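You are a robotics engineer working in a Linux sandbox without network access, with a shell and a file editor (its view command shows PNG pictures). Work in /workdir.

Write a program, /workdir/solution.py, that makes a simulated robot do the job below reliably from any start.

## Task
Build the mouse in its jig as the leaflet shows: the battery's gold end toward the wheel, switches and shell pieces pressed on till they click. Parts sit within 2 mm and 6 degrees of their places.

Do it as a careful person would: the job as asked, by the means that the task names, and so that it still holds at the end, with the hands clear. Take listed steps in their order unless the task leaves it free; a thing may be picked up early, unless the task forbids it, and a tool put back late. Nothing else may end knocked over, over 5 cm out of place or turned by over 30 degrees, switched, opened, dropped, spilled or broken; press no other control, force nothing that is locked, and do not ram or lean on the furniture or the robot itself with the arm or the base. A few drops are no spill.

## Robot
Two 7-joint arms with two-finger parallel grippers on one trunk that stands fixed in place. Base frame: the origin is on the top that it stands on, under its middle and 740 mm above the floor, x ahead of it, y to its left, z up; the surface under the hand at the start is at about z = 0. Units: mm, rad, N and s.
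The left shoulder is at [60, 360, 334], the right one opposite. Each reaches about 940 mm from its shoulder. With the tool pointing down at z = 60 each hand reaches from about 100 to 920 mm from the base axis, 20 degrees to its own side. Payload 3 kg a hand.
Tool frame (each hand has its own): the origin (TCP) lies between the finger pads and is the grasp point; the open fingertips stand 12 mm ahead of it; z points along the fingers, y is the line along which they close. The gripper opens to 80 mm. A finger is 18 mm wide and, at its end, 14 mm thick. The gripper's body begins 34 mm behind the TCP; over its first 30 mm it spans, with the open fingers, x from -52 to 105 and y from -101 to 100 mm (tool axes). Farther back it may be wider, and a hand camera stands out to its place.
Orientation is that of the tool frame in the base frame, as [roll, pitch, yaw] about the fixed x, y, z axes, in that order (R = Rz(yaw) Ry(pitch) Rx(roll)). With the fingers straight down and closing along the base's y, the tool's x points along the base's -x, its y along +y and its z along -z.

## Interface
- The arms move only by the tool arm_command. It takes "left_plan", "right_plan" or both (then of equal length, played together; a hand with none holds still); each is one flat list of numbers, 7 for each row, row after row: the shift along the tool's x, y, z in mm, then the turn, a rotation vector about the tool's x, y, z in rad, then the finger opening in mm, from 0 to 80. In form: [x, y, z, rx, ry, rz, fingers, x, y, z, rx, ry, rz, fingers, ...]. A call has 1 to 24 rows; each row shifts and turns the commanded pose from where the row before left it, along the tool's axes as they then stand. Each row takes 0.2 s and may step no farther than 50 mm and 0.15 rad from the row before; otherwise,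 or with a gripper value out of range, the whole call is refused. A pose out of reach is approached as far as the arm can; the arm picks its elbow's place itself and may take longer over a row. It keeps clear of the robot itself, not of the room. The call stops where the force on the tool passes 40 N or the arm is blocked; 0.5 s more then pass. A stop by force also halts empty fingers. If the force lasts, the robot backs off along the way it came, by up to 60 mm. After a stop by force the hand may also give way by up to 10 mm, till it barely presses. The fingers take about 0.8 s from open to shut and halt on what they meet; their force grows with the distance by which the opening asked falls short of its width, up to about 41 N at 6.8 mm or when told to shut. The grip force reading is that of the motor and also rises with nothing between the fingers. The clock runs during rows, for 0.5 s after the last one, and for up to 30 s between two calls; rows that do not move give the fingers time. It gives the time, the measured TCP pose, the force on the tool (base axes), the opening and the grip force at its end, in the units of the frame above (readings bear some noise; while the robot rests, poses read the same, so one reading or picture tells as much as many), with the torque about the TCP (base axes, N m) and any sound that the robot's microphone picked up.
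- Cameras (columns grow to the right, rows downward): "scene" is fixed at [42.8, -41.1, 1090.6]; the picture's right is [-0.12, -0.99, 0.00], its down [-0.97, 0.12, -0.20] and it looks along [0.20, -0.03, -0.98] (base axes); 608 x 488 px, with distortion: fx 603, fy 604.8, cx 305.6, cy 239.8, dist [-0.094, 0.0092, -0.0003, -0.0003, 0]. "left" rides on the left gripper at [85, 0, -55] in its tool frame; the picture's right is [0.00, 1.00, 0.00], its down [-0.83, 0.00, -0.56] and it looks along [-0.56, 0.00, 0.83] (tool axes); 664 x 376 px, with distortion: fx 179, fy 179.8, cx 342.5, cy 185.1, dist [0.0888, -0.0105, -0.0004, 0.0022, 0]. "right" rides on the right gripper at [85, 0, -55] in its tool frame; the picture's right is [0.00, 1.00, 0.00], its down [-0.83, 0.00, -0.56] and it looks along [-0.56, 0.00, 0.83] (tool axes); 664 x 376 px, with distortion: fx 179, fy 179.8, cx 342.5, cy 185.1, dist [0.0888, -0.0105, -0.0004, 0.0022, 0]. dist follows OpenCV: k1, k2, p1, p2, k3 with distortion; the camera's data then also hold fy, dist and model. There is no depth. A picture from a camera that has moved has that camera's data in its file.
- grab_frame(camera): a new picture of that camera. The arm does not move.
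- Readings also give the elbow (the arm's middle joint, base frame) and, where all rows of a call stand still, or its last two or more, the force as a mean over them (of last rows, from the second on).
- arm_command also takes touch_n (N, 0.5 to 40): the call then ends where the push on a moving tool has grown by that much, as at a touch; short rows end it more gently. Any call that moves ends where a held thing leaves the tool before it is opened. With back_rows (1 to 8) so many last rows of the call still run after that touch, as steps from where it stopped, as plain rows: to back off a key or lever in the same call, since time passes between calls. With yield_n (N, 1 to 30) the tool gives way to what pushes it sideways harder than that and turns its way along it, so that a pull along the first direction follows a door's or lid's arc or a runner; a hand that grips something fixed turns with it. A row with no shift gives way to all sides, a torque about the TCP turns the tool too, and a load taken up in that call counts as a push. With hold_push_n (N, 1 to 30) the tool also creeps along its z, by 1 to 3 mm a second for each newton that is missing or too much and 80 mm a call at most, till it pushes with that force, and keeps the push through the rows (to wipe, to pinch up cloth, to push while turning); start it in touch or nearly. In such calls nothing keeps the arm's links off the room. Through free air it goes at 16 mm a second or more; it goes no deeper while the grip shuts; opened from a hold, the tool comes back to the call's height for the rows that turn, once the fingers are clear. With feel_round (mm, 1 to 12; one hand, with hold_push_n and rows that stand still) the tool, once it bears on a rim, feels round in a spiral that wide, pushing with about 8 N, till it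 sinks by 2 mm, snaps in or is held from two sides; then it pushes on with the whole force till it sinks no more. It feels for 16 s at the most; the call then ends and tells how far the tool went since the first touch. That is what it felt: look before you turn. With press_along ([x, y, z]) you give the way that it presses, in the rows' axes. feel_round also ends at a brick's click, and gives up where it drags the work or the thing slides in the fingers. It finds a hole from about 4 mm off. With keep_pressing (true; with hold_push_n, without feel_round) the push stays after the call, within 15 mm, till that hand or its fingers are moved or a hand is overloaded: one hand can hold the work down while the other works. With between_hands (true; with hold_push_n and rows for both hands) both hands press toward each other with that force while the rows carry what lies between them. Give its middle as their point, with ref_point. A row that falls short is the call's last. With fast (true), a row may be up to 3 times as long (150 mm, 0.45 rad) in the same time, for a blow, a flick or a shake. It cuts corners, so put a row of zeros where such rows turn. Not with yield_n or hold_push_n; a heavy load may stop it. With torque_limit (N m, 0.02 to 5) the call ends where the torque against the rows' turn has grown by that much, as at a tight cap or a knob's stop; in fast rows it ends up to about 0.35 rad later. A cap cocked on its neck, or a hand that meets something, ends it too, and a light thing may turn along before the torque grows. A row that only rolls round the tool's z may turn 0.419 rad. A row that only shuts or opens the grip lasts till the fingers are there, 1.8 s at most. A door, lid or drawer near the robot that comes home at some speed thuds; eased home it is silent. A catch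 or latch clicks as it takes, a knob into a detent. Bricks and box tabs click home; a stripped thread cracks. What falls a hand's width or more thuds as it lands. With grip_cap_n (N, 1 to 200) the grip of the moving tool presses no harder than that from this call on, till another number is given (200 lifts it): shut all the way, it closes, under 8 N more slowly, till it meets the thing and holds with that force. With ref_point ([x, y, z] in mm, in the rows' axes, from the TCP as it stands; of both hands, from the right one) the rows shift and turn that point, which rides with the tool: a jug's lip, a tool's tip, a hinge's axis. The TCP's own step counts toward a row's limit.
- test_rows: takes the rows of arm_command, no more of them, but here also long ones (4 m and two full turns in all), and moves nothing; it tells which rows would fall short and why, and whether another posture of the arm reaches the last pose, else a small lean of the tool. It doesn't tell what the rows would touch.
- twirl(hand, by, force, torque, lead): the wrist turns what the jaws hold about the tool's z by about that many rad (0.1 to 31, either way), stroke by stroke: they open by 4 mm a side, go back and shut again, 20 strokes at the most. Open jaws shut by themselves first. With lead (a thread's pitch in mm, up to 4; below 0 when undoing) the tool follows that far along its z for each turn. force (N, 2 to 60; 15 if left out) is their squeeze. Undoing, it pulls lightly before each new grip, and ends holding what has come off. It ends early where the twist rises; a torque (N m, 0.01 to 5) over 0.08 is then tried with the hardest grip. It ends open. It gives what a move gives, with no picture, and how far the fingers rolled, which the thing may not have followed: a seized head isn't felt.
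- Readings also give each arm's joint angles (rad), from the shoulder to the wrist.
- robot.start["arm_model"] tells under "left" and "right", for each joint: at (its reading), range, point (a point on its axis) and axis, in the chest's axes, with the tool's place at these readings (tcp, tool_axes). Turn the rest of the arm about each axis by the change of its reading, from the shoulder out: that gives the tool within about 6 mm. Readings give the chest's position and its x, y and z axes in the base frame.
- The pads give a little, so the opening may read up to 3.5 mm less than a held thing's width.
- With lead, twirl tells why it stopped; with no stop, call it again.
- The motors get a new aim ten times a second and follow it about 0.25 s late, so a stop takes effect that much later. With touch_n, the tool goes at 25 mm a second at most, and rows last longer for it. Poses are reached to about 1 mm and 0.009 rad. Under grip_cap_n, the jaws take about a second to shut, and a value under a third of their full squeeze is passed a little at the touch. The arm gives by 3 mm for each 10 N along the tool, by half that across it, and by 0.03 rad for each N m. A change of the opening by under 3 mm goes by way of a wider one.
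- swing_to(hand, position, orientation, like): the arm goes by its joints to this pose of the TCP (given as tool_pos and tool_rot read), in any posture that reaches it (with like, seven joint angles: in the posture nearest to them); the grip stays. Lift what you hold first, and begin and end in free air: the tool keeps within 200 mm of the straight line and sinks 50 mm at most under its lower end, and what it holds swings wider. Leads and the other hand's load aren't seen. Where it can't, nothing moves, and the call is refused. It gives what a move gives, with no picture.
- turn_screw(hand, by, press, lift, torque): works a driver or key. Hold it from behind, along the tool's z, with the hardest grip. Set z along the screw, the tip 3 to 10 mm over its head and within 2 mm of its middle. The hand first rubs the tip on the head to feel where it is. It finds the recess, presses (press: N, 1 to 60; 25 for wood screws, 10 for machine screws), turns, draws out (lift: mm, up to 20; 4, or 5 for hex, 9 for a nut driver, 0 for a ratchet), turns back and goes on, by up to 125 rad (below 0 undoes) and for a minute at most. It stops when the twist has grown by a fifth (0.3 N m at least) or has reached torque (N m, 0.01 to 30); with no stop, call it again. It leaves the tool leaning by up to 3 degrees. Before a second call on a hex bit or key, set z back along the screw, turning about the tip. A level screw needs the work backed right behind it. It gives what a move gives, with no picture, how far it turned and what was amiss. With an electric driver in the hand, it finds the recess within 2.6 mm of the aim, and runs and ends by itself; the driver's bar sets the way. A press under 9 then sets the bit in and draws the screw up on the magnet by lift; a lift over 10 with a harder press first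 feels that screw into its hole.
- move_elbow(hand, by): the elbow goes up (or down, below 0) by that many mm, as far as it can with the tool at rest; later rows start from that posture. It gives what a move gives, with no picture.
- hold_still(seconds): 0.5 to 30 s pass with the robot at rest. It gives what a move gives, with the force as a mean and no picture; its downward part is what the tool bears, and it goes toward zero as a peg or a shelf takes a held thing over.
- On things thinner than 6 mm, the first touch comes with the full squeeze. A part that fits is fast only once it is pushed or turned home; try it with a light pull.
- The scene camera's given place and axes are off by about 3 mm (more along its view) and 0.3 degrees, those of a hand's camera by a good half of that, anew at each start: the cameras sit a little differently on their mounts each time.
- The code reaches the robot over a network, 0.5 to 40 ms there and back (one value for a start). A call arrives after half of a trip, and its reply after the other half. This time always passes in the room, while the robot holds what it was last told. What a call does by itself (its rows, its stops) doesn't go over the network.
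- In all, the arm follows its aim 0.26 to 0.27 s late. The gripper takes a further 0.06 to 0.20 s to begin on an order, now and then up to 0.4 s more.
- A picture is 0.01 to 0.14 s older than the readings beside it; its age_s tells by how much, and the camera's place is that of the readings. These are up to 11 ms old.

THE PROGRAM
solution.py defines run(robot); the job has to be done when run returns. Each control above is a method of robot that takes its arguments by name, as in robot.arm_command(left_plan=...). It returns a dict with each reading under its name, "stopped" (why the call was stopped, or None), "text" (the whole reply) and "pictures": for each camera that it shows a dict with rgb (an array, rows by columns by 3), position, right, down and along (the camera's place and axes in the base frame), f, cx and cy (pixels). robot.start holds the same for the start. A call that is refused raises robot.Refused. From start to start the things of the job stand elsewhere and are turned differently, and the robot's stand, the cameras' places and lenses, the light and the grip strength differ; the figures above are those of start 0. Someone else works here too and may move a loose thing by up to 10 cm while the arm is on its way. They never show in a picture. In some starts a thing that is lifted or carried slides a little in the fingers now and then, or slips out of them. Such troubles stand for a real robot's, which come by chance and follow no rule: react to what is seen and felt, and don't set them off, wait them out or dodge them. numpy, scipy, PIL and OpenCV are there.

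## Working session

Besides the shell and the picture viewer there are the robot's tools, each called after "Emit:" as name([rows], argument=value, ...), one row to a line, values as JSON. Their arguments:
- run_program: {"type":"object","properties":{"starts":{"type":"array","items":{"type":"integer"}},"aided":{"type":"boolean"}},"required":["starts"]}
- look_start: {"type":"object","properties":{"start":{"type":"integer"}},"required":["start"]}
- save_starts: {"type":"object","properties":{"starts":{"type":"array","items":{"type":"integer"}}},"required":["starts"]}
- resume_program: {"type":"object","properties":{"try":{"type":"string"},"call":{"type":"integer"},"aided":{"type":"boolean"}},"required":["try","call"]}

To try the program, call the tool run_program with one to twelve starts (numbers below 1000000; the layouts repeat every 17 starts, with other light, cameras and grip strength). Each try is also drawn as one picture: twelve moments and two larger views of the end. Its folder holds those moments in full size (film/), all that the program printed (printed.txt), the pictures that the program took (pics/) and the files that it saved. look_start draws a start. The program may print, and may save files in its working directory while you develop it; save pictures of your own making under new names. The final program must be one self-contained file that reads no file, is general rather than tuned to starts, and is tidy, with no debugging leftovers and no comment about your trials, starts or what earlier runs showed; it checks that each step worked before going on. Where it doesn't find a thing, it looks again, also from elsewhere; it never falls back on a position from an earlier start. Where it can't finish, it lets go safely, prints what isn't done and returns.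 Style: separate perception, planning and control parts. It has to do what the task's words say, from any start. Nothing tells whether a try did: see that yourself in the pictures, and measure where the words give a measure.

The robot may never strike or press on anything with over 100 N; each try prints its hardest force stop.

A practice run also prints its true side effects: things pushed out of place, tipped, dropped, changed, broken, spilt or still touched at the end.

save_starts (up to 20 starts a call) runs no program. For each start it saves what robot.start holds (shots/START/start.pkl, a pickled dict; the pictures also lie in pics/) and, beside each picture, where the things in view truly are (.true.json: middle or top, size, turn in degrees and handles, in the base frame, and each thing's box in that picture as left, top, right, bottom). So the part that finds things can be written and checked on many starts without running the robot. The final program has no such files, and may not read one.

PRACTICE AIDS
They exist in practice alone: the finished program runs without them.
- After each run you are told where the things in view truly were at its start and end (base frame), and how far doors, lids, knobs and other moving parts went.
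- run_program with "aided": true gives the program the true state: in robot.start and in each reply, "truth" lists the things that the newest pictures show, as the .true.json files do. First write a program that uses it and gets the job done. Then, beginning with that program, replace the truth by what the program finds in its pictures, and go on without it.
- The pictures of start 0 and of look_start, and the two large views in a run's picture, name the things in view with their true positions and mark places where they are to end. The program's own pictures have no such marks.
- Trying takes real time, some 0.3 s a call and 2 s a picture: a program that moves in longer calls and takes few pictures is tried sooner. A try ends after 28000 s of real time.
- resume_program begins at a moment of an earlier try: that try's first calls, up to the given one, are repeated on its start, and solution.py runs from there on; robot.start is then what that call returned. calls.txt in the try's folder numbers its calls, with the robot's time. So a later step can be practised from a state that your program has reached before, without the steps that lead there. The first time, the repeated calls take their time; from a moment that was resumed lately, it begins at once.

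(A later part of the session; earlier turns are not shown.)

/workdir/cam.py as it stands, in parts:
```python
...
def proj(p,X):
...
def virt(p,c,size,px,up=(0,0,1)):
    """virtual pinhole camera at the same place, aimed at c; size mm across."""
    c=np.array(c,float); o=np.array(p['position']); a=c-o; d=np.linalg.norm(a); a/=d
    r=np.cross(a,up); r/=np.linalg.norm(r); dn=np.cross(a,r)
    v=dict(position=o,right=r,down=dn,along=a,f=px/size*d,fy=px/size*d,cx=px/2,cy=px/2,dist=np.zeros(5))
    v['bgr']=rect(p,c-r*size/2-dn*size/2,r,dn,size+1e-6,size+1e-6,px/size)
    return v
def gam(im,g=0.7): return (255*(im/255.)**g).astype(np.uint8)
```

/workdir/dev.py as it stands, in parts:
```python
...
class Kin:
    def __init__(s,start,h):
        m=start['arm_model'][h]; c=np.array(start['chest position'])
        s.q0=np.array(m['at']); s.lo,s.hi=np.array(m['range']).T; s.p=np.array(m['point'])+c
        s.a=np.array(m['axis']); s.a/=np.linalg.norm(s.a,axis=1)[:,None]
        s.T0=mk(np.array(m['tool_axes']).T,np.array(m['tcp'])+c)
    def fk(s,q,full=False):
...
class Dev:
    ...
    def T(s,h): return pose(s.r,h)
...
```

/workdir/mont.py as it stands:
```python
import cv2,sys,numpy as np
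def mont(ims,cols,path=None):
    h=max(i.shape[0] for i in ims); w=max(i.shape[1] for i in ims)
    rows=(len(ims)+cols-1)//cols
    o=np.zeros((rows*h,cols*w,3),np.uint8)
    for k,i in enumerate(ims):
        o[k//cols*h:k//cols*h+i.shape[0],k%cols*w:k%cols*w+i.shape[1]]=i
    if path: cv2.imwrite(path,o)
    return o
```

View /workdir/v/a.png

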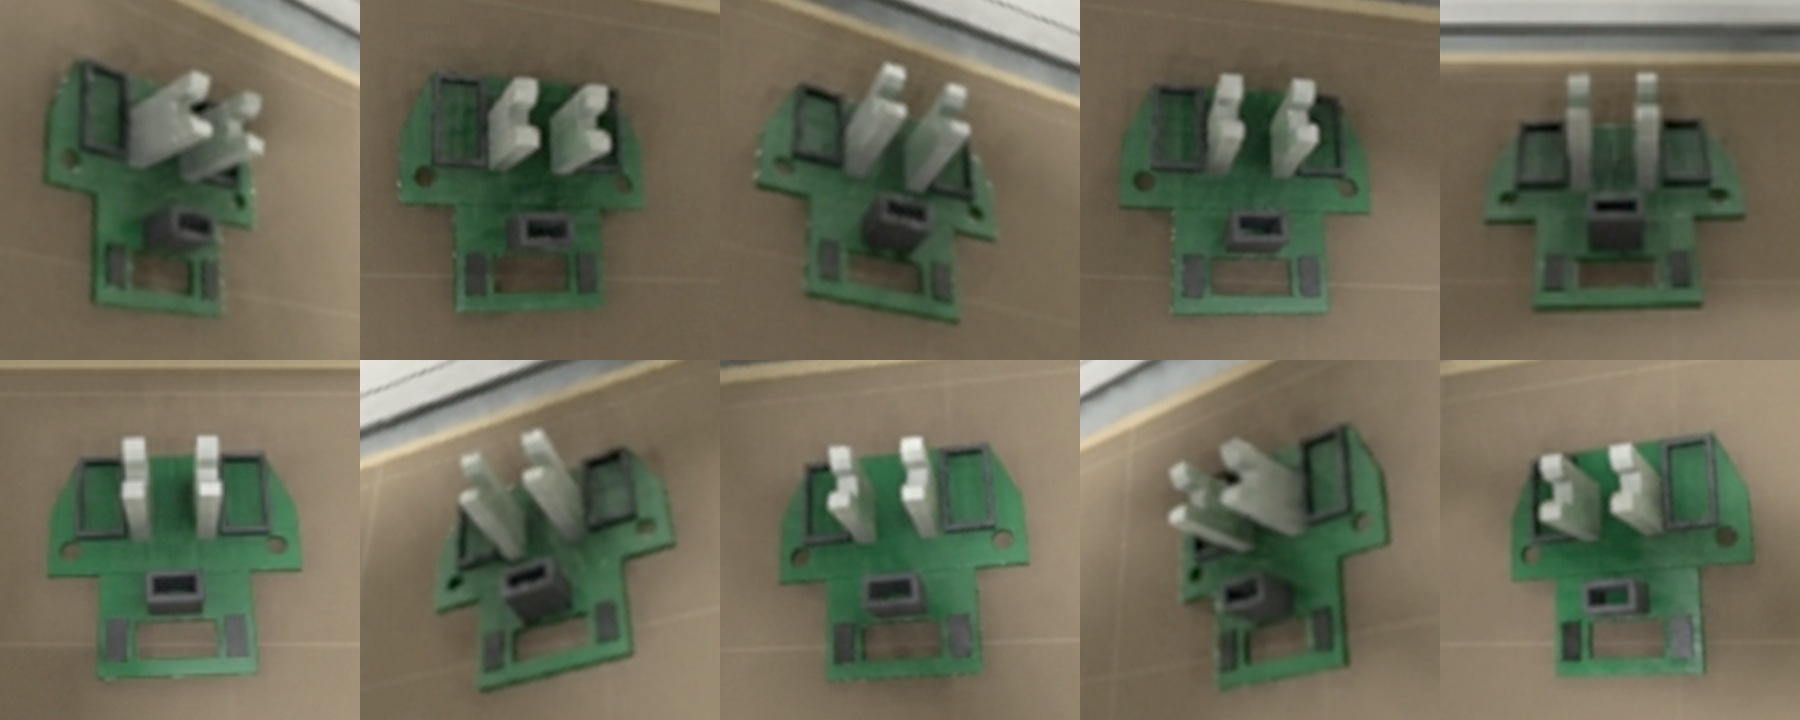

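View /workdir/v/b.png

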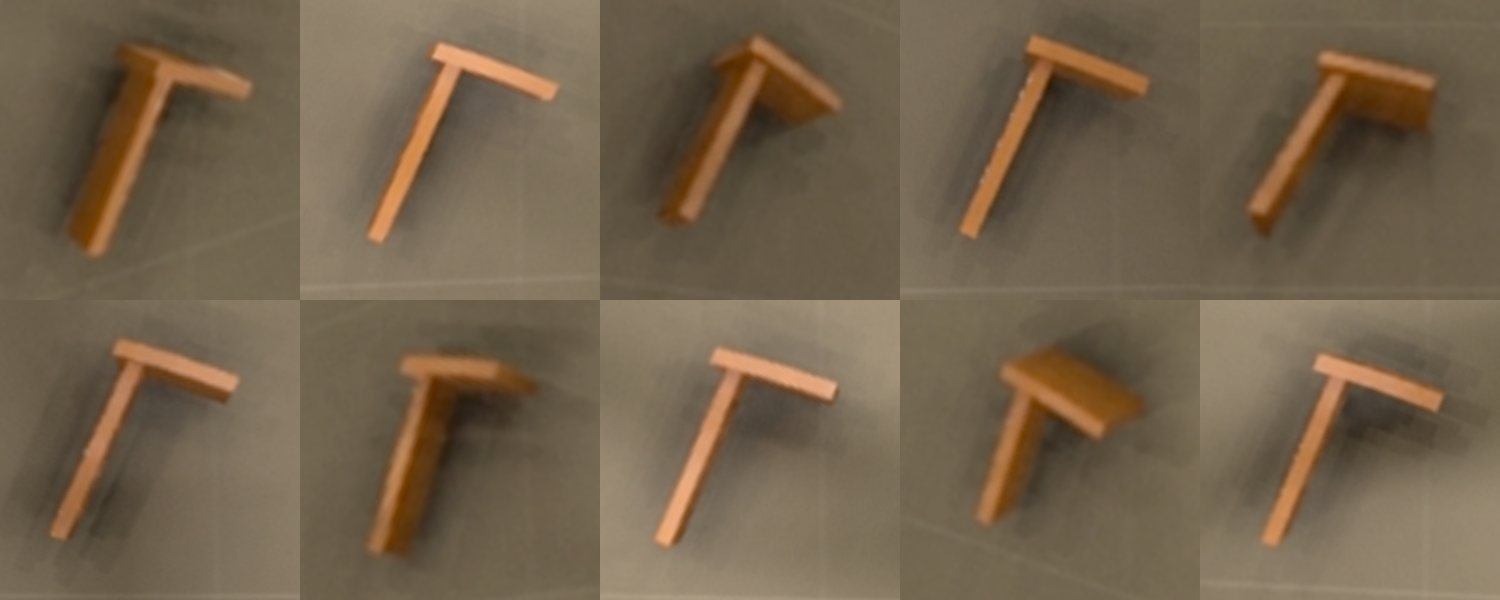

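```bash
cd /workdir; cat >> cam.py <<'E'
def boxe(lo,hi,T=np.eye(4)):
    import itertools
    c=np.array(list(itertools.product(*zip(lo,hi))),float)@T[:3,:3].T+T[:3,3]
    return [c[[i,j]] for i in range(8) for j in range(i) if bin(i^j).count('1')==1]
def cyle(c,r,z0,z1):
    a=np.linspace(0,2*np.pi,25)
    return [np.c_[c[0]+r*np.cos(a),c[1]+r*np.sin(a),a*0+z] for z in (z0,z1)]
def draw(im,p,lines,col=(0,255,255),s=1):
    for L in lines:
        L=np.asarray(L,float)
        if len(L)==2: L=np.linspace(L[0],L[1],12)
        ok=(L-p['position'])@p['along']>5
        uv=(proj(p,L[ok])+.5)*s-.5
        if len(uv)>1: cv2.polylines(im,[np.int32(np.clip(uv,-5000,5000)*16)],False,col,1,cv2.LINE_AA,4)
    return im
E
python3 -c "
from dev import *
from mont import *
from cam import *
S=pickle.load(open('runs/004_start0/shots.pkl','rb'))
V=[S[-5],S[-2],S[-1]]+[pickle.load(open(f'shots/{k}/start.pkl','rb'))['pictures']['scene'] for k in (15,)]
L=cyle((0,0),55,0,45)+cyle((0,0),45,45,100)+boxe((-110,-28,105),(80,28,130))+cyle((0,0),25,130,300)+cyle((0,0),25,400,600)
lf=[np.array([[478,y,0],[660,y,265],[670,y,0]]) for y in(160,-260)]+[np.array([[478,160,0],[478,-260,0]]),np.array([[660,160,265],[660,-260,265]])]
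o=[]
for p in V:
    im=cv2.resize(gam(p['rgb'][...,::-1]),None,fx=1.4,fy=1.4)
    draw(im,p,L+lf,s=1.4); o.append(im[::-1,::-1] if 'tag' in p else im[150:])
mont(o,2,'v/a.png')
"
```

```text
(no output)
```

View /workdir/v/a.png

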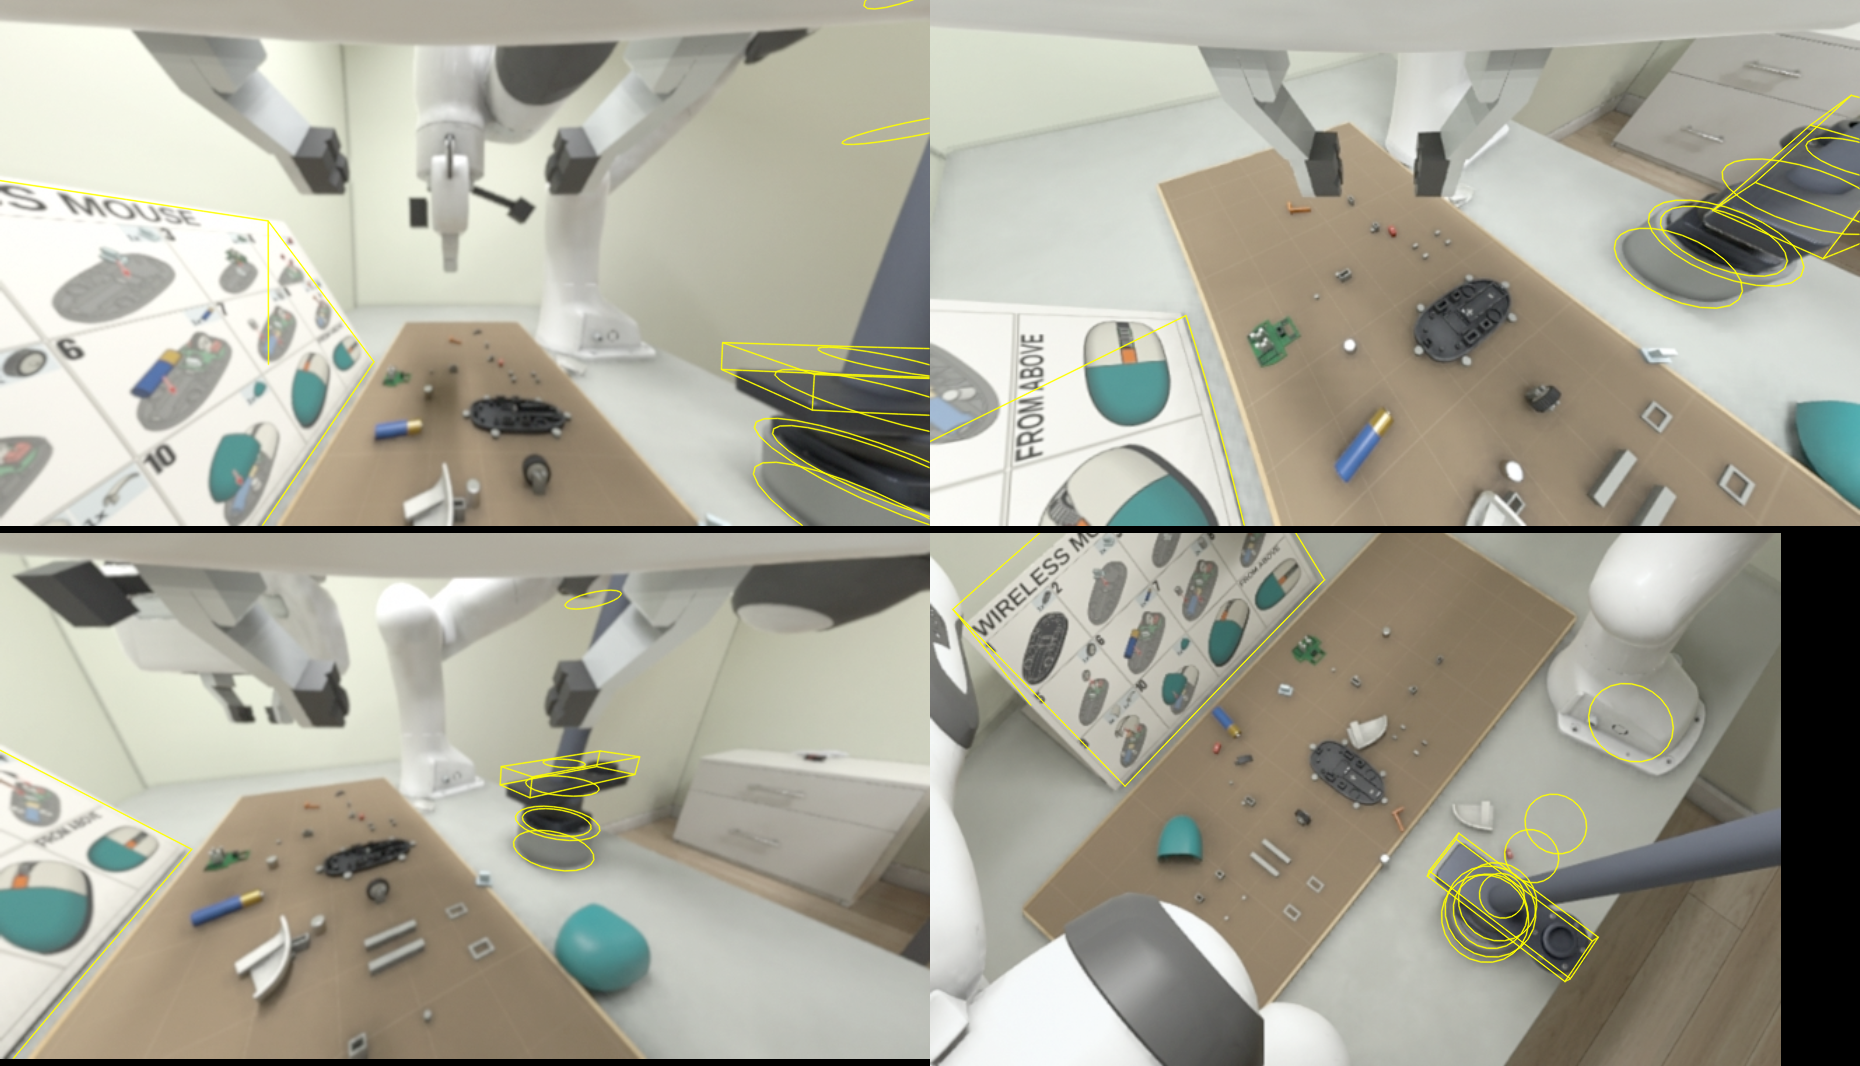

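```bash
mkdir -p /workdir/src; cd /workdir/src; cat > 00_head.py <<'E'
"""Builds the wireless mouse in its jig with a two-armed robot."""

import itertools
from dataclasses import dataclass, field

import cv2
import numpy as np
from scipy import ndimage
from scipy.optimize import least_squares
from scipy.spatial import ConvexHull, cKDTree
from scipy.spatial.transform import Rotation


# =============================================================================
# GEOMETRY (millimetres and radians; a pose is a 4 x 4 matrix)
# =============================================================================

X, Y, Z = np.eye(3)
DOWN = np.diag([-1.0, 1.0, -1.0])


def unit(v):
    v = np.asarray(v, float)
    return v / np.maximum(np.linalg.norm(v, axis=-1, keepdims=True), 1e-12)


def turn(vector):
    return Rotation.from_rotvec(vector).as_matrix()


def turn_vector(matrix):
    return Rotation.from_matrix(matrix).as_rotvec()


def pose(rotation=None, position=(0, 0, 0)):
    result = np.eye(4)
    if rotation is not None:
        result[:3, :3] = rotation
    result[:3, 3] = position
    return result


def inverse(p):
    return pose(p[:3, :3].T, -p[:3, :3].T @ p[:3, 3])


def apply(p, points):
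    return np.asarray(points, float) @ p[:3, :3].T + p[:3, 3]


def shifted(p, shift):
    return pose(p[:3, :3], p[:3, 3] + shift)


def turned_about(p, vector, point):
    rotation = turn(vector)
    return pose(rotation, point - rotation @ point) @ p


def difference(a, b):
    """The shift and the turn that lead from pose b to pose a, in the common axes."""
    return a[:3, 3] - b[:3, 3], turn_vector(a[:3, :3] @ b[:3, :3].T)


def separation(a, b):
    return tuple(float(np.linalg.norm(d)) for d in difference(a, b))


def tool_axes(along, closing):
    along = unit(along)
    closing = unit(closing - along * np.dot(closing, along))
    return np.column_stack([np.cross(closing, along), closing, along])


def box_distance(points, low, high):
    """Signed distance to a box whose edges follow the axes."""
    d = np.maximum(np.asarray(low) - points, points - np.asarray(high))
    return np.linalg.norm(np.maximum(d, 0), axis=-1) + np.minimum(d.max(axis=-1), 0)


def segment_distance(points, a, b):
    a, b = np.asarray(a, float), np.asarray(b, float)
    share = np.clip((points - a) @ (b - a) / np.dot(b - a, b - a), 0, 1)
    return np.linalg.norm(points - a - share[..., None] * (b - a), axis=-1)
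E
cat > 40_kin.py <<'E'
# =============================================================================
# PLANNING: postures of the arms and ways between them
# =============================================================================

HAND_BALLS = np.array([(0, y, -66, 40) for y in (-72, -36, 0, 36, 72)]
                      + [(85, 0, -55, 24), (50, 0, -70, 15), (-38, 0, -58, 25), (0, -40, -15, 22), (0, 40, -15, 22),
                         (0, 0, -125, 58), (0, 0, -175, 55), (0, 0, -215, 55)], float)
WRIST_BALLS = 3


class Kinematics:
    """One arm as a chain of joints; all methods take many postures at once."""

    def __init__(self, model, chest):
        self.rest = np.array(model["at"])
        self.low, self.high = np.array(model["range"]).T
        self.points = np.array(model["point"]) + chest
        self.axes = unit(model["axis"])
        self.tool = pose(np.array(model["tool_axes"]).T, np.array(model["tcp"]) + chest)
        self.cross = np.array([np.cross(np.eye(3), a) for a in self.axes])
        self.shoulder = self.points[0]
        self.radii = np.r_[HAND_BALLS[:, 3], 72, 62, 62, 80, 72, 68, 68]

    def forward(self, joints):
        """Tool poses, and the points and directions of the joints' axes."""
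        joints = np.atleast_2d(joints)
        frame = np.tile(np.eye(4), (len(joints), 1, 1))
        points, axes = [], []
        for i, angle in enumerate((joints - self.rest).T):
            points.append(frame[:, :3, :3] @ self.points[i] + frame[:, :3, 3])
            axes.append(frame[:, :3, :3] @ self.axes[i])
            step = np.tile(np.eye(4), (len(joints), 1, 1))
            angle, k = angle[:, None, None], self.cross[i]
            step[:, :3, :3] += np.sin(angle) * k + (1 - np.cos(angle)) * (k @ k)
            step[:, :3, 3] = self.points[i] - step[:, :3, :3] @ self.points[i]
            frame = frame @ step
        return frame @ self.tool, np.stack(points, 1), np.stack(axes, 1)

    def margin(self, joints):
        return np.minimum(joints - self.low, self.high - joints)

    def solve(self, targets, seeds, rounds=45, relax=True):
        """Joint angles for the target poses, and which of them are reached."""
        joints = np.array(seeds, float)
        targets = np.broadcast_to(targets, (len(joints), 4, 4))
        for step in range(rounds + 1):
            tool, points, axes = self.forward(joints)
            miss = np.c_[(targets[:, :3, 3] - tool[:, :3, 3]) / 300,
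                         turn_vector(targets[:, :3, :3] @ tool[:, :3, :3].transpose(0, 2, 1))]
            if step == rounds:
                break
            jacobian = np.concatenate([np.cross(axes, tool[:, None, :3, 3] - points) / 300, axes], 2)
            ease = np.clip(self.margin(joints) / 0.25, 0.08, 1)[..., None] * jacobian
            undo = ease @ np.linalg.inv(jacobian.transpose(0, 2, 1) @ ease + 3e-4 * np.eye(6))
            drift = np.zeros_like(joints)
            if relax and step < rounds - 8:
                drift = 0.25 * (np.exp((self.low - joints) / 0.25) - np.exp((joints - self.high) / 0.25))
                drift[:, 2] -= 0.04 * joints[:, 2]
            rest = miss - np.einsum("nj,njk->nk", drift, jacobian)
            change = drift + np.einsum("njk,nk->nj", undo, rest)
            change *= np.minimum(1, 0.45 / np.maximum(np.abs(change).max(1, keepdims=True), 1e-9))
            joints = np.clip(joints + change, self.low + 0.02, self.high - 0.02)
        return joints, np.linalg.norm(miss, axis=1) < 1.5e-3

    def seeds(self, target):
        """Postures with the elbow up from which to look for a way to the target."""
        reach = target[:3, 3] - 200 * target[:3, 2] - self.shoulder
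        bearing = np.arctan2(reach[1], reach[0]) * self.axes[0, 2]
        return np.array([(bearing, -0.2, 0, 2.4, forearm, 0.9, roll)
                         for forearm, roll in ((0, -2.7), (0, -0.8), (0, 1.1), (1.5, -2.2), (1.5, 0.6),
                                               (-1.5, -2.2), (-1.5, 0.6))])

    def balls(self, joints):
        """Centres of balls that cover the hand, the wrist, the forearm and the upper arm."""
        tool, points, _ = self.forward(joints)
        hand = HAND_BALLS[:, :3] @ tool[:, :3, :3].transpose(0, 2, 1) + tool[:, None, :3, 3]
        shoulder, upper, elbow, wrist = (points[:, i] for i in (1, 2, 3, 4))
        links = [wrist, 0.7 * wrist + 0.3 * elbow, 0.35 * wrist + 0.65 * elbow, elbow,
                 0.85 * upper + 0.15 * shoulder, 0.55 * upper + 0.45 * shoulder, 0.25 * upper + 0.75 * shoulder]
        return np.concatenate([hand, np.stack(links, 1)], 1)

    def strain(self, joints):
        return np.exp(-self.margin(joints) / 0.15).sum(-1) + 0.08 * np.abs(joints[..., 2])


class Room:
    """What stands fixed: the table, the trunk, the arms' feet and the leaflet behind the work board."""

    def __init__(self, shoulders):
        self.shoulders = shoulders
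        self.leaflet_foot = pose(None, (470, 0, 0))

    def distance(self, points):
        x, y, z = np.moveaxis(apply(inverse(self.leaflet_foot), points), -1, 0)
        leaflet = np.maximum.reduce([0.566 * z - 0.824 * x, z - 268, np.abs(y) - 265])
        drum = np.maximum(np.hypot(points[..., 0], points[..., 1]) - 55, points[..., 2] - 95)
        gaps = [leaflet, drum, box_distance(points, (-110, -28, 86), (82, 28, 116)),
                segment_distance(points, (0, 0, 110), (-230, 0, 900)) - 28]
        for sx, sy, sz in self.shoulders:
            inner = sy - np.sign(sy) * 150
            gaps.append(segment_distance(points, (sx, sy, 0), (sx, sy, sz)) - 72)
            gaps.append(box_distance(points, (sx - 92, min(inner, sy), 0), (sx + 92, max(inner, sy), 18)))
            gaps.append(segment_distance(points, (sx, sy, 55), (sx, 0.45 * inner + 0.55 * sy, 35)) - 76)
        return np.minimum.reduce(gaps)


class Reach:
    """Chooses postures for an arm, and ways between postures, that touch nothing."""

    def __init__(self, kinematics, room):
        self.kin, self.room = kinematics, room
        self.random = np.random.default_rng(0)

    def clearance(self, joints, others=None, hand=True):
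        """The least gap to the room and to the other arm's balls."""
        first = 0 if hand else len(HAND_BALLS) - WRIST_BALLS
        balls, radii = self.kin.balls(joints)[:, first:], self.kin.radii[first:]
        gaps = np.minimum(self.room.distance(balls[:, :-2]), balls[:, :-2, 2] - 45) - radii[:-2]
        gap = gaps.min(1)
        if others is not None:
            between = np.linalg.norm(balls[:, :, None] - others, axis=-1) - radii[:, None] - self.kin.radii
            gap = np.minimum(gap, between.min((1, 2)))
        return gap

    def postures(self, chains, others=None, near=None):
        """For each chain of nearby tool poses, the easiest postures along it and their strain (inf: none)."""
        chains = np.array(chains)
        seeds = np.array([self.kin.seeds(chain[0]) for chain in chains])
        count = seeds.shape[1]
        joints, track, cost = seeds.reshape(-1, 7), [], 0
        for i in range(chains.shape[1]):
            joints, reached = self.kin.solve(np.repeat(chains[:, i], count, 0), joints, 12 if i else 45, relax=not i)
            gap = self.clearance(joints, others, hand=False)
            fine = reached & (gap > 3)
            if i:
                fine &= np.abs(joints - track[-1]).max(1) < 1.0
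            cost = np.maximum(cost, np.where(fine, self.kin.strain(joints) + np.exp(-np.maximum(gap, 0) / 15), np.inf))
            track.append(joints)
        if near is not None:
            cost = cost + 0.02 * np.abs(joints - near).sum(1)
        best = cost.reshape(-1, count).argmin(1) + count * np.arange(len(chains))
        return np.stack(track, 1)[best], cost[best]

    def way_is_free(self, a, b, others):
        share = np.linspace(0, 1, 25)
        joints = a + share[:, None] * (b - a)
        gaps = self.clearance(joints, others)
        needed = np.minimum(20, np.minimum(gaps[0] + 40 * share, gaps[-1] + 40 * (1 - share)) - 3)
        tool = self.kin.forward(joints)[0][:, :3, 3]
        return bool((gaps >= needed).all() and tool[:, 2].min() > min(tool[0, 2], tool[-1, 2]) - 35
                    and segment_distance(tool, tool[0], tool[-1] + 1e-3).max() < 170)

    def way(self, a, b, others):
        """Postures to swing through, ending with b, or None."""
        if self.way_is_free(a, b, others):
            return [b]
        ends = [[a], [b]]
        for attempt in range(150):
            spread = 0.1 + 0.004 * attempt
            via = a + self.random.uniform(0.1, 0.9) * (b - a) + self.random.normal(0, spread, 7)
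            via[1] -= self.random.uniform(0, 0.6)
            via = np.clip(via, self.kin.low + 0.1, self.kin.high - 0.1)
            if self.clearance(via, others)[0] < 20:
                continue
            free = self.way_is_free(a, via, others), self.way_is_free(via, b, others)
            if all(free):
                return [via, b]
            for side in (0, 1):
                if free[side] and len(ends[side]) < 8:
                    ends[side].append(via)
        for first, second in itertools.product(ends[0][1:], ends[1][1:]):
            if self.way_is_free(first, second, others):
                return [first, second, b]
        return None
E
cat > 60_arm.py <<'E'
# =============================================================================
# CONTROL: moving the arms
# =============================================================================

class Setback(Exception):
    """A step did not work; it may be tried again."""


class Arm:
    """One arm with its gripper and camera."""

    def __init__(self, robot, side, readings, room):
        self.robot, self.side, self.readings = robot, side, readings
        self.kin = Kinematics(readings["arm_model"][side], np.array(readings["chest position"]))
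        self.reach = Reach(self.kin, room)
        self.other = None
        self.aim = self.pose
        self.opening = min(80.0, self.width)
        self.mount_error = np.eye(4)
        self.sounds = []

    def read(self, name):
        return np.array(self.readings[f"{self.side}_{name}"], float)

    @property
    def pose(self):
        return pose(Rotation.from_euler("xyz", self.read("tool_rot")).as_matrix(), self.read("tool_pos"))

    @property
    def joints(self):
        return self.read("joint angles")

    @property
    def width(self):
        return float(self.read("grip_width"))

    @property
    def force(self):
        return self.read("contact_force")

    @property
    def balls(self):
        return self.kin.balls(self.joints)[0]

    def call(self, control, **arguments):
        reply = getattr(self.robot, control)(**arguments)
        self.readings.update(reply)
        self.sounds += [line for line in reply["text"].splitlines() if "sound" in line or "heard" in line]
        return reply

    def rows(self, targets, step):
        rows, at = [], self.aim
        for target in targets:
            shift = target[:3, 3] - at[:3, 3]
            twist = turn_vector(at[:3, :3].T @ target[:3, :3])
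            count = int(max(np.linalg.norm(shift) / step, np.linalg.norm(twist) / 0.14)) + 1
            for i in range(count):
                axes = at[:3, :3] @ turn(twist * i / count)
                rows.append([*(axes.T @ shift / count), *(twist / count), self.opening])
            at = target
        return rows

    def move(self, *targets, step=45.0, rest=0, **options):
        """Goes straight through the targets and returns why it stopped early, or None."""
        rows = self.rows(targets, step) + [[0] * 6 + [self.opening]] * rest
        self.aim = targets[-1].copy() if targets else self.aim
        for first in range(0, len(rows), 24):
            plan = [float(v) for row in rows[first:first + 24] for v in row]
            reply = self.call("arm_command", **{f"{self.side}_plan": plan}, **options)
            stopped = reply["stopped"] or ("out of reach" if "out of reach" in reply["text"] else None)
            if stopped or "hold_push_n" in options or "yield_n" in options:
                self.aim = self.pose
            if stopped:
                return stopped
        return None

    def travel(self, *targets, **options):
        stopped = self.move(*targets, **options)
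        if stopped:
            raise Setback(f"the {self.side} arm stopped on its way: {stopped}")

    def set_fingers(self, opening, force=None):
        self.opening = float(np.clip(opening, 0, 80))
        self.move(rest=2, **({"grip_cap_n": force} if force else {}))

    def swing(self, joints, target=None):
        """Goes by the joints to a posture, round whatever is in the way."""
        way = self.reach.way(self.joints, joints, self.other.balls)
        if way is None:
            raise Setback(f"the {self.side} arm finds no free way")
        for via in way:
            goal = target if via is way[-1] and target is not None else self.kin.forward(via)[0][0]
            try:
                reply = self.call("swing_to", hand=self.side, position=goal[:3, 3].tolist(), like=via.tolist(),
                                  orientation=Rotation.from_matrix(goal[:3, :3]).as_euler("xyz").tolist())
            except self.robot.Refused as refusal:
                raise Setback(f"the {self.side} arm may not swing: {refusal}") from None
            self.aim = self.pose if reply["stopped"] else goal.copy()
            if reply["stopped"]:
                raise Setback(f"the {self.side} arm stopped in a swing: {reply['stopped']}")

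    def park(self):
        """Waits beside the work board, out of the other arm's way."""
        target = pose(DOWN, self.kin.shoulder * (1, 1, 0) + (300, np.sign(self.kin.shoulder[1]) * 110, 330))
        if separation(self.pose, target)[0] > 20:
            self.swing(self.reach.postures([[target]])[0][0, 0], target)
E
cd ..; cat > lib.py <<'E'
"""dev: loads all src parts into one namespace"""
import glob as _g, pickle, time, sys, os
for _f in sorted(_g.glob('/workdir/src/*.py')):
    exec(compile(open(_f).read(),_f,'exec'),globals())
np.set_printoptions(precision=3,suppress=True,linewidth=170)
class Logged:
    """wraps the robot, logs all calls"""
    def __init__(s,robot):
        s._r=robot; s.start=robot.start; s.Refused=robot.Refused; s.log=[]; s.shots=[]; s.tag=''; s.last=robot.start
    def __getattr__(s,name):
        def f(**kw):
            t=time.time(); r=getattr(s._r,name)(**kw)
            if 'time' in r: s.last=r
            s.log.append((name,kw,{k:v for k,v in r.items() if k!='pictures'},time.time()-t))
            if name=='grab_frame':
                p=dict(r['pictures'][kw['camera']]); p.update(tag=s.tag,cam=kw['camera'],call=len(s.log),truth=r.get('truth'),read={k:v for k,v in s.last.items() if k not in('pictures','truth','arm_model')})
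                s.shots.append(p)
            return r
        return f
    def save(s):
        pickle.dump(s.shots,open('shots.pkl','wb')); pickle.dump(s.log,open('log.pkl','wb'))
        pickle.dump({k:v for k,v in s.start.items() if k!='pictures'},open('start.pkl','wb'))
def make_arms(robot):
    rd=dict(robot.start)
    room=Room([np.array(rd['arm_model'][h]['point'][0])+rd['chest position'] for h in('left','right')])
    L,R=[Arm(robot,h,rd,room) for h in('left','right')]; L.other=R; R.other=L
    return L,R,room
E
cat > solution.py <<'E'
import sys; sys.path.insert(0,'/workdir')
from lib import *
def run(robot):
    robot=Logged(robot)
    try: go(robot)
    finally: robot.save()
def go(robot):
    t0=time.time()
    L,R,room=make_arms(robot)
    for a in (L,R):
        p=a.pose; a.move(pose(DOWN,[p[0,3],p[1,3],max(340,p[2,3])]),pose(DOWN,[min(p[0,3],450),p[1,3],max(340,p[2,3])]))
    for a in sorted((L,R),key=lambda a:-a.pose[1,3]*np.sign(a.kin.shoulder[1])): a.park()
    tr={}
    def snap(c,tag):
        robot.tag=tag; r=robot.grab_frame(camera=c)
        for t in r['truth']: tr[(t['name'],round(t['centre'][0]/10),round(t['centre'][1]/10))]=t
    snap('scene','scene')
    for a,s in ((L,1),(R,-1)):
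        for p,yaw,tilt in (((380,250,200),0,0),((380,40,200),0,0),((170,50,200),-90,0),((230,230,200),-90,0)):
            T=pose(turn(Z*s*np.radians(yaw))@DOWN,np.array(p)*(1,s,1))
            q,c=a.reach.postures([[T]],a.other.balls,a.joints)
            if np.isfinite(c[0]):
                try: a.swing(q[0,0],T); snap(a.side,'survey'); print(a.joints-q[0,0],*difference(a.pose,T))
                except Setback as e: print(e)
            else: print('no',p)
        a.park()
    b=[t for t in tr.values() if 'base' in t['name']][0]['centre']
    room.leaflet_foot=pose(None,(b[0]+226,b[1],0))
    things=[t for t in tr.values() if t['name'] not in('mouse leaflet','brown work board')]
    print(len(things),[(t['name'],t['centre']) for t in things])
    for a,s in ((L,1),(R,-1)):
        for t in things:
            c=np.array(t['centre'])
            if (c[1]-b[1])*s<0 and 'base' not in t['name']: continue
            ch=[]
            for yaw in range(0,360,60):
                Rm=turn(Z*np.radians(yaw))@DOWN
                z=max(t['foot_top_z'][1]+22,60)
                p=np.array([c[0],c[1],z])
                ps=[pose(Rm,p-Rm[:,0]*70),pose(Rm,p+Rm[:,0]*5),pose(Rm,p+Z*70)]
                if all((room.distance(apply(P,HAND_BALLS[:,:3]))-HAND_BALLS[:,3]).min()>3 for P in ps): ch.append(ps)
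            if not ch: print('none',t); continue
            q,cost=a.reach.postures(ch,a.other.balls)
            ok=sorted(np.flatnonzero(np.isfinite(cost)),key=lambda i:q[i,0,6])
            if not any(k in t['name'] for k in('button','cover','nose','lens','base','wheel')): ok=ok[::2]
            print(t['name'],len(ok))
            for i in ok:
                try:
                    a.swing(q[i,2],ch[i][2])
                    for P in ch[i][:2]: a.travel(P,rest=1); snap(a.side,t['name'])
                    a.travel(ch[i][2])
                except Setback as e: print(e)
        a.park()
    print(time.time()-t0, t0)
E
```

```text
(no output)
```

Emit:
run_program(starts=[10,13], aided=true)

```text
start 10: the program ran to its end; ended at 398 s after 317 calls; force stops 0; side effects: none; picture: runs/005_start10/film.png
truly, at the start (base frame, mm): sensor lens middle [305.0, 186.0, 20.0], turned -19.0 degrees; mouse circuit board middle [363.0, 220.0, 21.0], turned -105.0 degrees; steel weight middle [255.0, -208.0, 19.0], turned -88.0 degrees; steel weight middle [125.0, 1.0, 7.0], turned -61.0 degrees; scroll wheel middle [255.0, 50.0, 26.0], turned -90.0 degrees; mouse battery middle [404.0, -127.0, 19.0], turned 101.0 degrees; red microswitch middle [146.0, 183.0, 17.0], turned -112.0 degrees; red microswitch middle [398.0, 87.0, 17.0], turned -4.0 degrees; nose strip middle [305.0, -324.0, 16.0], turned -23.0 degrees; orange speed key middle [346.0, -62.0, 16.0], turned -131.0 degrees; left mouse button middle [264.0, 263.0, 20.0], turned -131.0 degrees; right mouse button middle [359.0, -200.0, 20.0], turned 59.0 degrees; teal palm cover middle [410.0, -25.0, 28.0], turned -146.0 degrees; mouse leaflet middle [577.0, -55.0, 133.0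], turned -89.0 degrees; brown work board middle [300.0, -35.0, 15.0], turned -90.0 degrees; grey mouse base middle [250.0, -35.0, 19.0], turned -90.0 degrees
truly, at the end (base frame, mm): sensor lens middle [305.0, 186.0, 20.0], turned -19.0 degrees; mouse circuit board middle [363.0, 220.0, 21.0], turned -105.0 degrees; steel weight middle [255.0, -208.0, 19.0], turned -88.0 degrees; steel weight middle [125.0, 1.0, 7.0], turned -61.0 degrees; scroll wheel middle [255.0, 50.0, 26.0], turned -90.0 degrees; mouse battery middle [404.0, -127.0, 19.0], turned 101.0 degrees; red microswitch middle [146.0, 183.0, 17.0], turned -112.0 degrees; red microswitch middle [398.0, 87.0, 17.0], turned -4.0 degrees; nose strip middle [305.0, -324.0, 16.0], turned -23.0 degrees; orange speed key middle [346.0, -62.0, 16.0], turned -131.0 degrees; left mouse button middle [264.0, 263.0, 20.0], turned -131.0 degrees; right mouse button middle [359.0, -200.0, 20.0], turned 59.0 degrees; teal palm cover middle [410.0, -23.0, 28.0], turned -146.0 degrees
[-0.01   0.001  0.012  0.001  0.004  0.002 -0.001] [ 0.2  0.1 -0.7] [0.004 0.    0.002]
[-0.034  0.002  0.035 -0.002  0.008  0.002 -0.009] [-0.1 -0.6 -0.6] [-0.001  0.004 -0.004]
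[-0.007 -0.003  0.01   0.001  0.003 -0.003 -0.004] [ 0.  -0.1  0.1] [-0.002 -0.004 -0.004]
no (230, 230, 200)
[-0.01  -0.001  0.012 -0.003  0.002  0.007 -0.001] [0.3 0.1 0.4] [-0.006  0.002  0.   ]
[-0.06   0.     0.061 -0.003  0.001  0.006  0.002] [-0.3  0.3 -0.1] [-0.006  0.    -0.002]
[-0.012 -0.003  0.015  0.001  0.004 -0.001 -0.008] [ 0.1 -0.1  0. ] [ 0.    -0.004  0.005]
no (230, 230, 200)
14 [('sensor lens', [305.0, 186.0, 20.0]), ('mouse circuit board', [363.0, 220.0, 21.0]), ('steel weight', [255.0, -208.0, 19.0]), ('steel weight', [125.0, 1.0, 7.0]), ('scroll wheel', [255.0, 50.0, 26.0]), ('mouse battery', [404.0, -127.0, 19.0]), ('red microswitch', [146.0, 183.0, 17.0]), ('red microswitch', [398.0, 87.0, 17.0]), ('nose strip', [305.0, -324.0, 16.0]), ('orange speed key', [346.0, -62.0, 16.0]), ('left mouse button', [264.0, 263.0, 20.0]), ('right mouse button', [359.0, -200.0, 20.0]), ('teal palm cover', [410.0, -25.0, 28.0]), ('grey mouse base', [250.0, -35.0, 19.0])]
sensor lens 3
the left arm may not swing: it found no way there; nothing moved
mouse circuit board 3
the left arm stopped on its way: out of reach
none {'name': 'steel weight', 'centre': [125.0, 1.0, 7.0], 'size': [11.0, 11.0, 14.0], 'yaw': -61.0, 'tilt': 0, 'foot_top_z': [0.0, 14.0]}
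scroll wheel 6
red microswitch 0
red microswitch 3
left mouse button 1
the left arm stopped on its way: out of reach
teal palm cover 6
grey mouse base 6
steel weight 2
mouse battery 3
nose strip 4
orange speed key 3
right mouse button 5
the right arm stopped on its way: out of reach
grey mouse base 6
363.2450921535492 1797953845.162056

start 13: the program ran to its end; ended at 357 s after 288 calls; force stops 1, the hardest at 40 N; side effects: none; picture: runs/005_start13/film.png
truly, at the start (base frame, mm): sensor lens middle [320.0, -256.0, 20.0], turned 101.0 degrees; mouse circuit board middle [113.0, 16.0, 9.0], turned -58.0 degrees; steel weight middle [395.0, -130.0, 19.0], turned 52.0 degrees; scroll wheel middle [255.0, 50.0, 26.0], turned -90.0 degrees; mouse battery middle [225.0, 78.0, 19.0], turned 167.0 degrees; nose strip middle [364.0, -106.0, 16.0], turned -88.0 degrees; left mouse button middle [346.0, 220.0, 20.0], turned 121.0 degrees; right mouse button middle [118.0, -130.0, 21.0], turned -74.0 degrees; teal palm cover middle [363.0, -52.0, 28.0], turned 93.0 degrees; mouse leaflet middle [585.0, -22.0, 133.0], turned -90.0 degrees
truly, at the end (base frame, mm): sensor lens middle [320.0, -256.0, 20.0], turned 101.0 degrees; mouse circuit board middle [113.0, 16.0, 9.0], turned -58.0 degrees; steel weight middle [395.0, -130.0, 19.0], turned 52.0 degrees; steel weight middle [226.0, -340.0, 19.0], turned 158.0 degrees; scroll wheel middle [255.0, 50.0, 26.0], turned -90.0 degrees; mouse battery middle [225.0, 78.0, 19.0], turned 167.0 degrees; nose strip middle [364.0, -106.0, 16.0], turned -88.0 degrees; orange speed key middle [204.0, -190.0, 16.0], turned -128.0 degrees; left mouse button middle [346.0, 220.0, 20.0],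 turned 121.0 degrees; right mouse button middle [118.0, -130.0, 21.0], turned -74.0 degrees; teal palm cover middle [367.0, -55.0, 28.0], turned 94.0 degrees
[-0.01   0.001  0.011 -0.002  0.001  0.005 -0.004] [-0.1  0.4  0.1] [ 0.004  0.002 -0.004]
[-0.055  0.     0.057 -0.001  0.004 -0.001  0.001] [-0.4 -0.6 -0.4] [-0.    -0.002  0.002]
[ 0.01  -0.004 -0.011  0.005 -0.006 -0.004  0.006] [-0.6  0.1 -0.1] [-0.005 -0.002  0.   ]
no (230, 230, 200)
[-0.007 -0.     0.007 -0.002  0.001  0.002 -0.001] [0.1 0.  0.3] [-0.002 -0.     0.001]
[-0.053  0.003  0.054 -0.003  0.006  0.002 -0.003] [0.  0.4 0. ] [-0.001  0.002 -0.004]
[-0.01  -0.003  0.015  0.001  0.001 -0.003 -0.004] [-0.5 -0.1  0.3] [ 0.    -0.006  0.006]
no (230, 230, 200)
14 [('sensor lens', [320.0, -256.0, 20.0]), ('mouse circuit board', [113.0, 16.0, 9.0]), ('steel weight', [395.0, -130.0, 19.0]), ('scroll wheel', [255.0, 50.0, 26.0]), ('mouse battery', [225.0, 78.0, 19.0]), ('nose strip', [364.0, -106.0, 16.0]), ('left mouse button', [346.0, 220.0, 20.0]), ('right mouse button', [118.0, -130.0, 21.0]), ('teal palm cover', [363.0, -52.0, 28.0]), ('grey mouse base', [250.0, -35.0, 19.0]), ('steel weight', [226.0, -340.0, 19.0]), ('red microswitch', [133.0, -55.0, 5.0]), ('orange speed key', [204.0, -190.0, 16.0]), ('red microswitch', [96.0, 181.0, 5.0])]
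none {'name': 'mouse circuit board', 'centre': [113.0, 16.0, 9.0], 'size': [44.0, 40.0, 19.0], 'yaw': -58.0, 'tilt': 0, 'foot_top_z': [0.0, 19.0]}
scroll wheel 6
mouse battery 3
the left arm stopped on its way: out of reach
left mouse button 6
the left arm stopped on its way: out of reach
grey mouse base 6
none {'name': 'red microswitch', 'centre': [96.0, 181.0, 5.0], 'size': [6.0, 13.0, 9.0], 'yaw': -143.0, 'tilt': 0, 'foot_top_z': [0.0, 10.0]}
sensor lens 3
steel weight 3
nose strip 6
the right arm stopped on its way: stopped in row 3 (right hand): the force on the tool passed its limit at 40 N (the readings are from after the stop); the commanded pose is now the measured one
right mouse button 0
teal palm cover 6
grey mouse base 6
none {'name': 'steel weight', 'centre': [226.0, -340.0, 19.0], 'size': [11.0, 11.0, 14.0], 'yaw': 158.0, 'tilt': 0, 'foot_top_z': [12.0, 26.0]}
none {'name': 'red microswitch', 'centre': [133.0, -55.0, 5.0], 'size': [6.0, 13.0, 9.0], 'yaw': 41.0, 'tilt': 0, 'foot_top_z': [0.0, 10.0]}
orange speed key 0
329.0584373474121 1797953846.3157237
```

```bash
cd /workdir; cat > vw.py <<'E'
import pickle,numpy as np
from mont import *
from cam import *
def load(run): return pickle.load(open(f'runs/{run}/shots.pkl','rb'))
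def near(s,name):
    ts=[t for t in s['truth'] if t['name']==name]
    return min(ts,key=lambda t:np.linalg.norm(np.array(t['centre'])-s['position'])) if ts else None
def tiles(S,name,size,px):
    return [gam(virt(s,near(s,name)['centre'],size,px,up=-np.array(s['down'])*-1)['bgr'],.8) for s in S if s['tag']==name and near(s,name)]
E
python3 -c "
from vw import *
A=load('005_start10');B=load('005_start13')
o=[]
for n,sz,S in (('sensor lens',32,B),('scroll wheel',40,A),('red microswitch',24,A),('nose strip',34,A),('mouse battery',60,A)):
    t=tiles(S,n,sz,230)[:8]; o+=t+[t[0]*0]*(8-len(t))
mont(o,8,'v/a.png')
mont(tiles(A,'right mouse button',70,360),5,'v/b.png')
"
```

```text
(no output)
```

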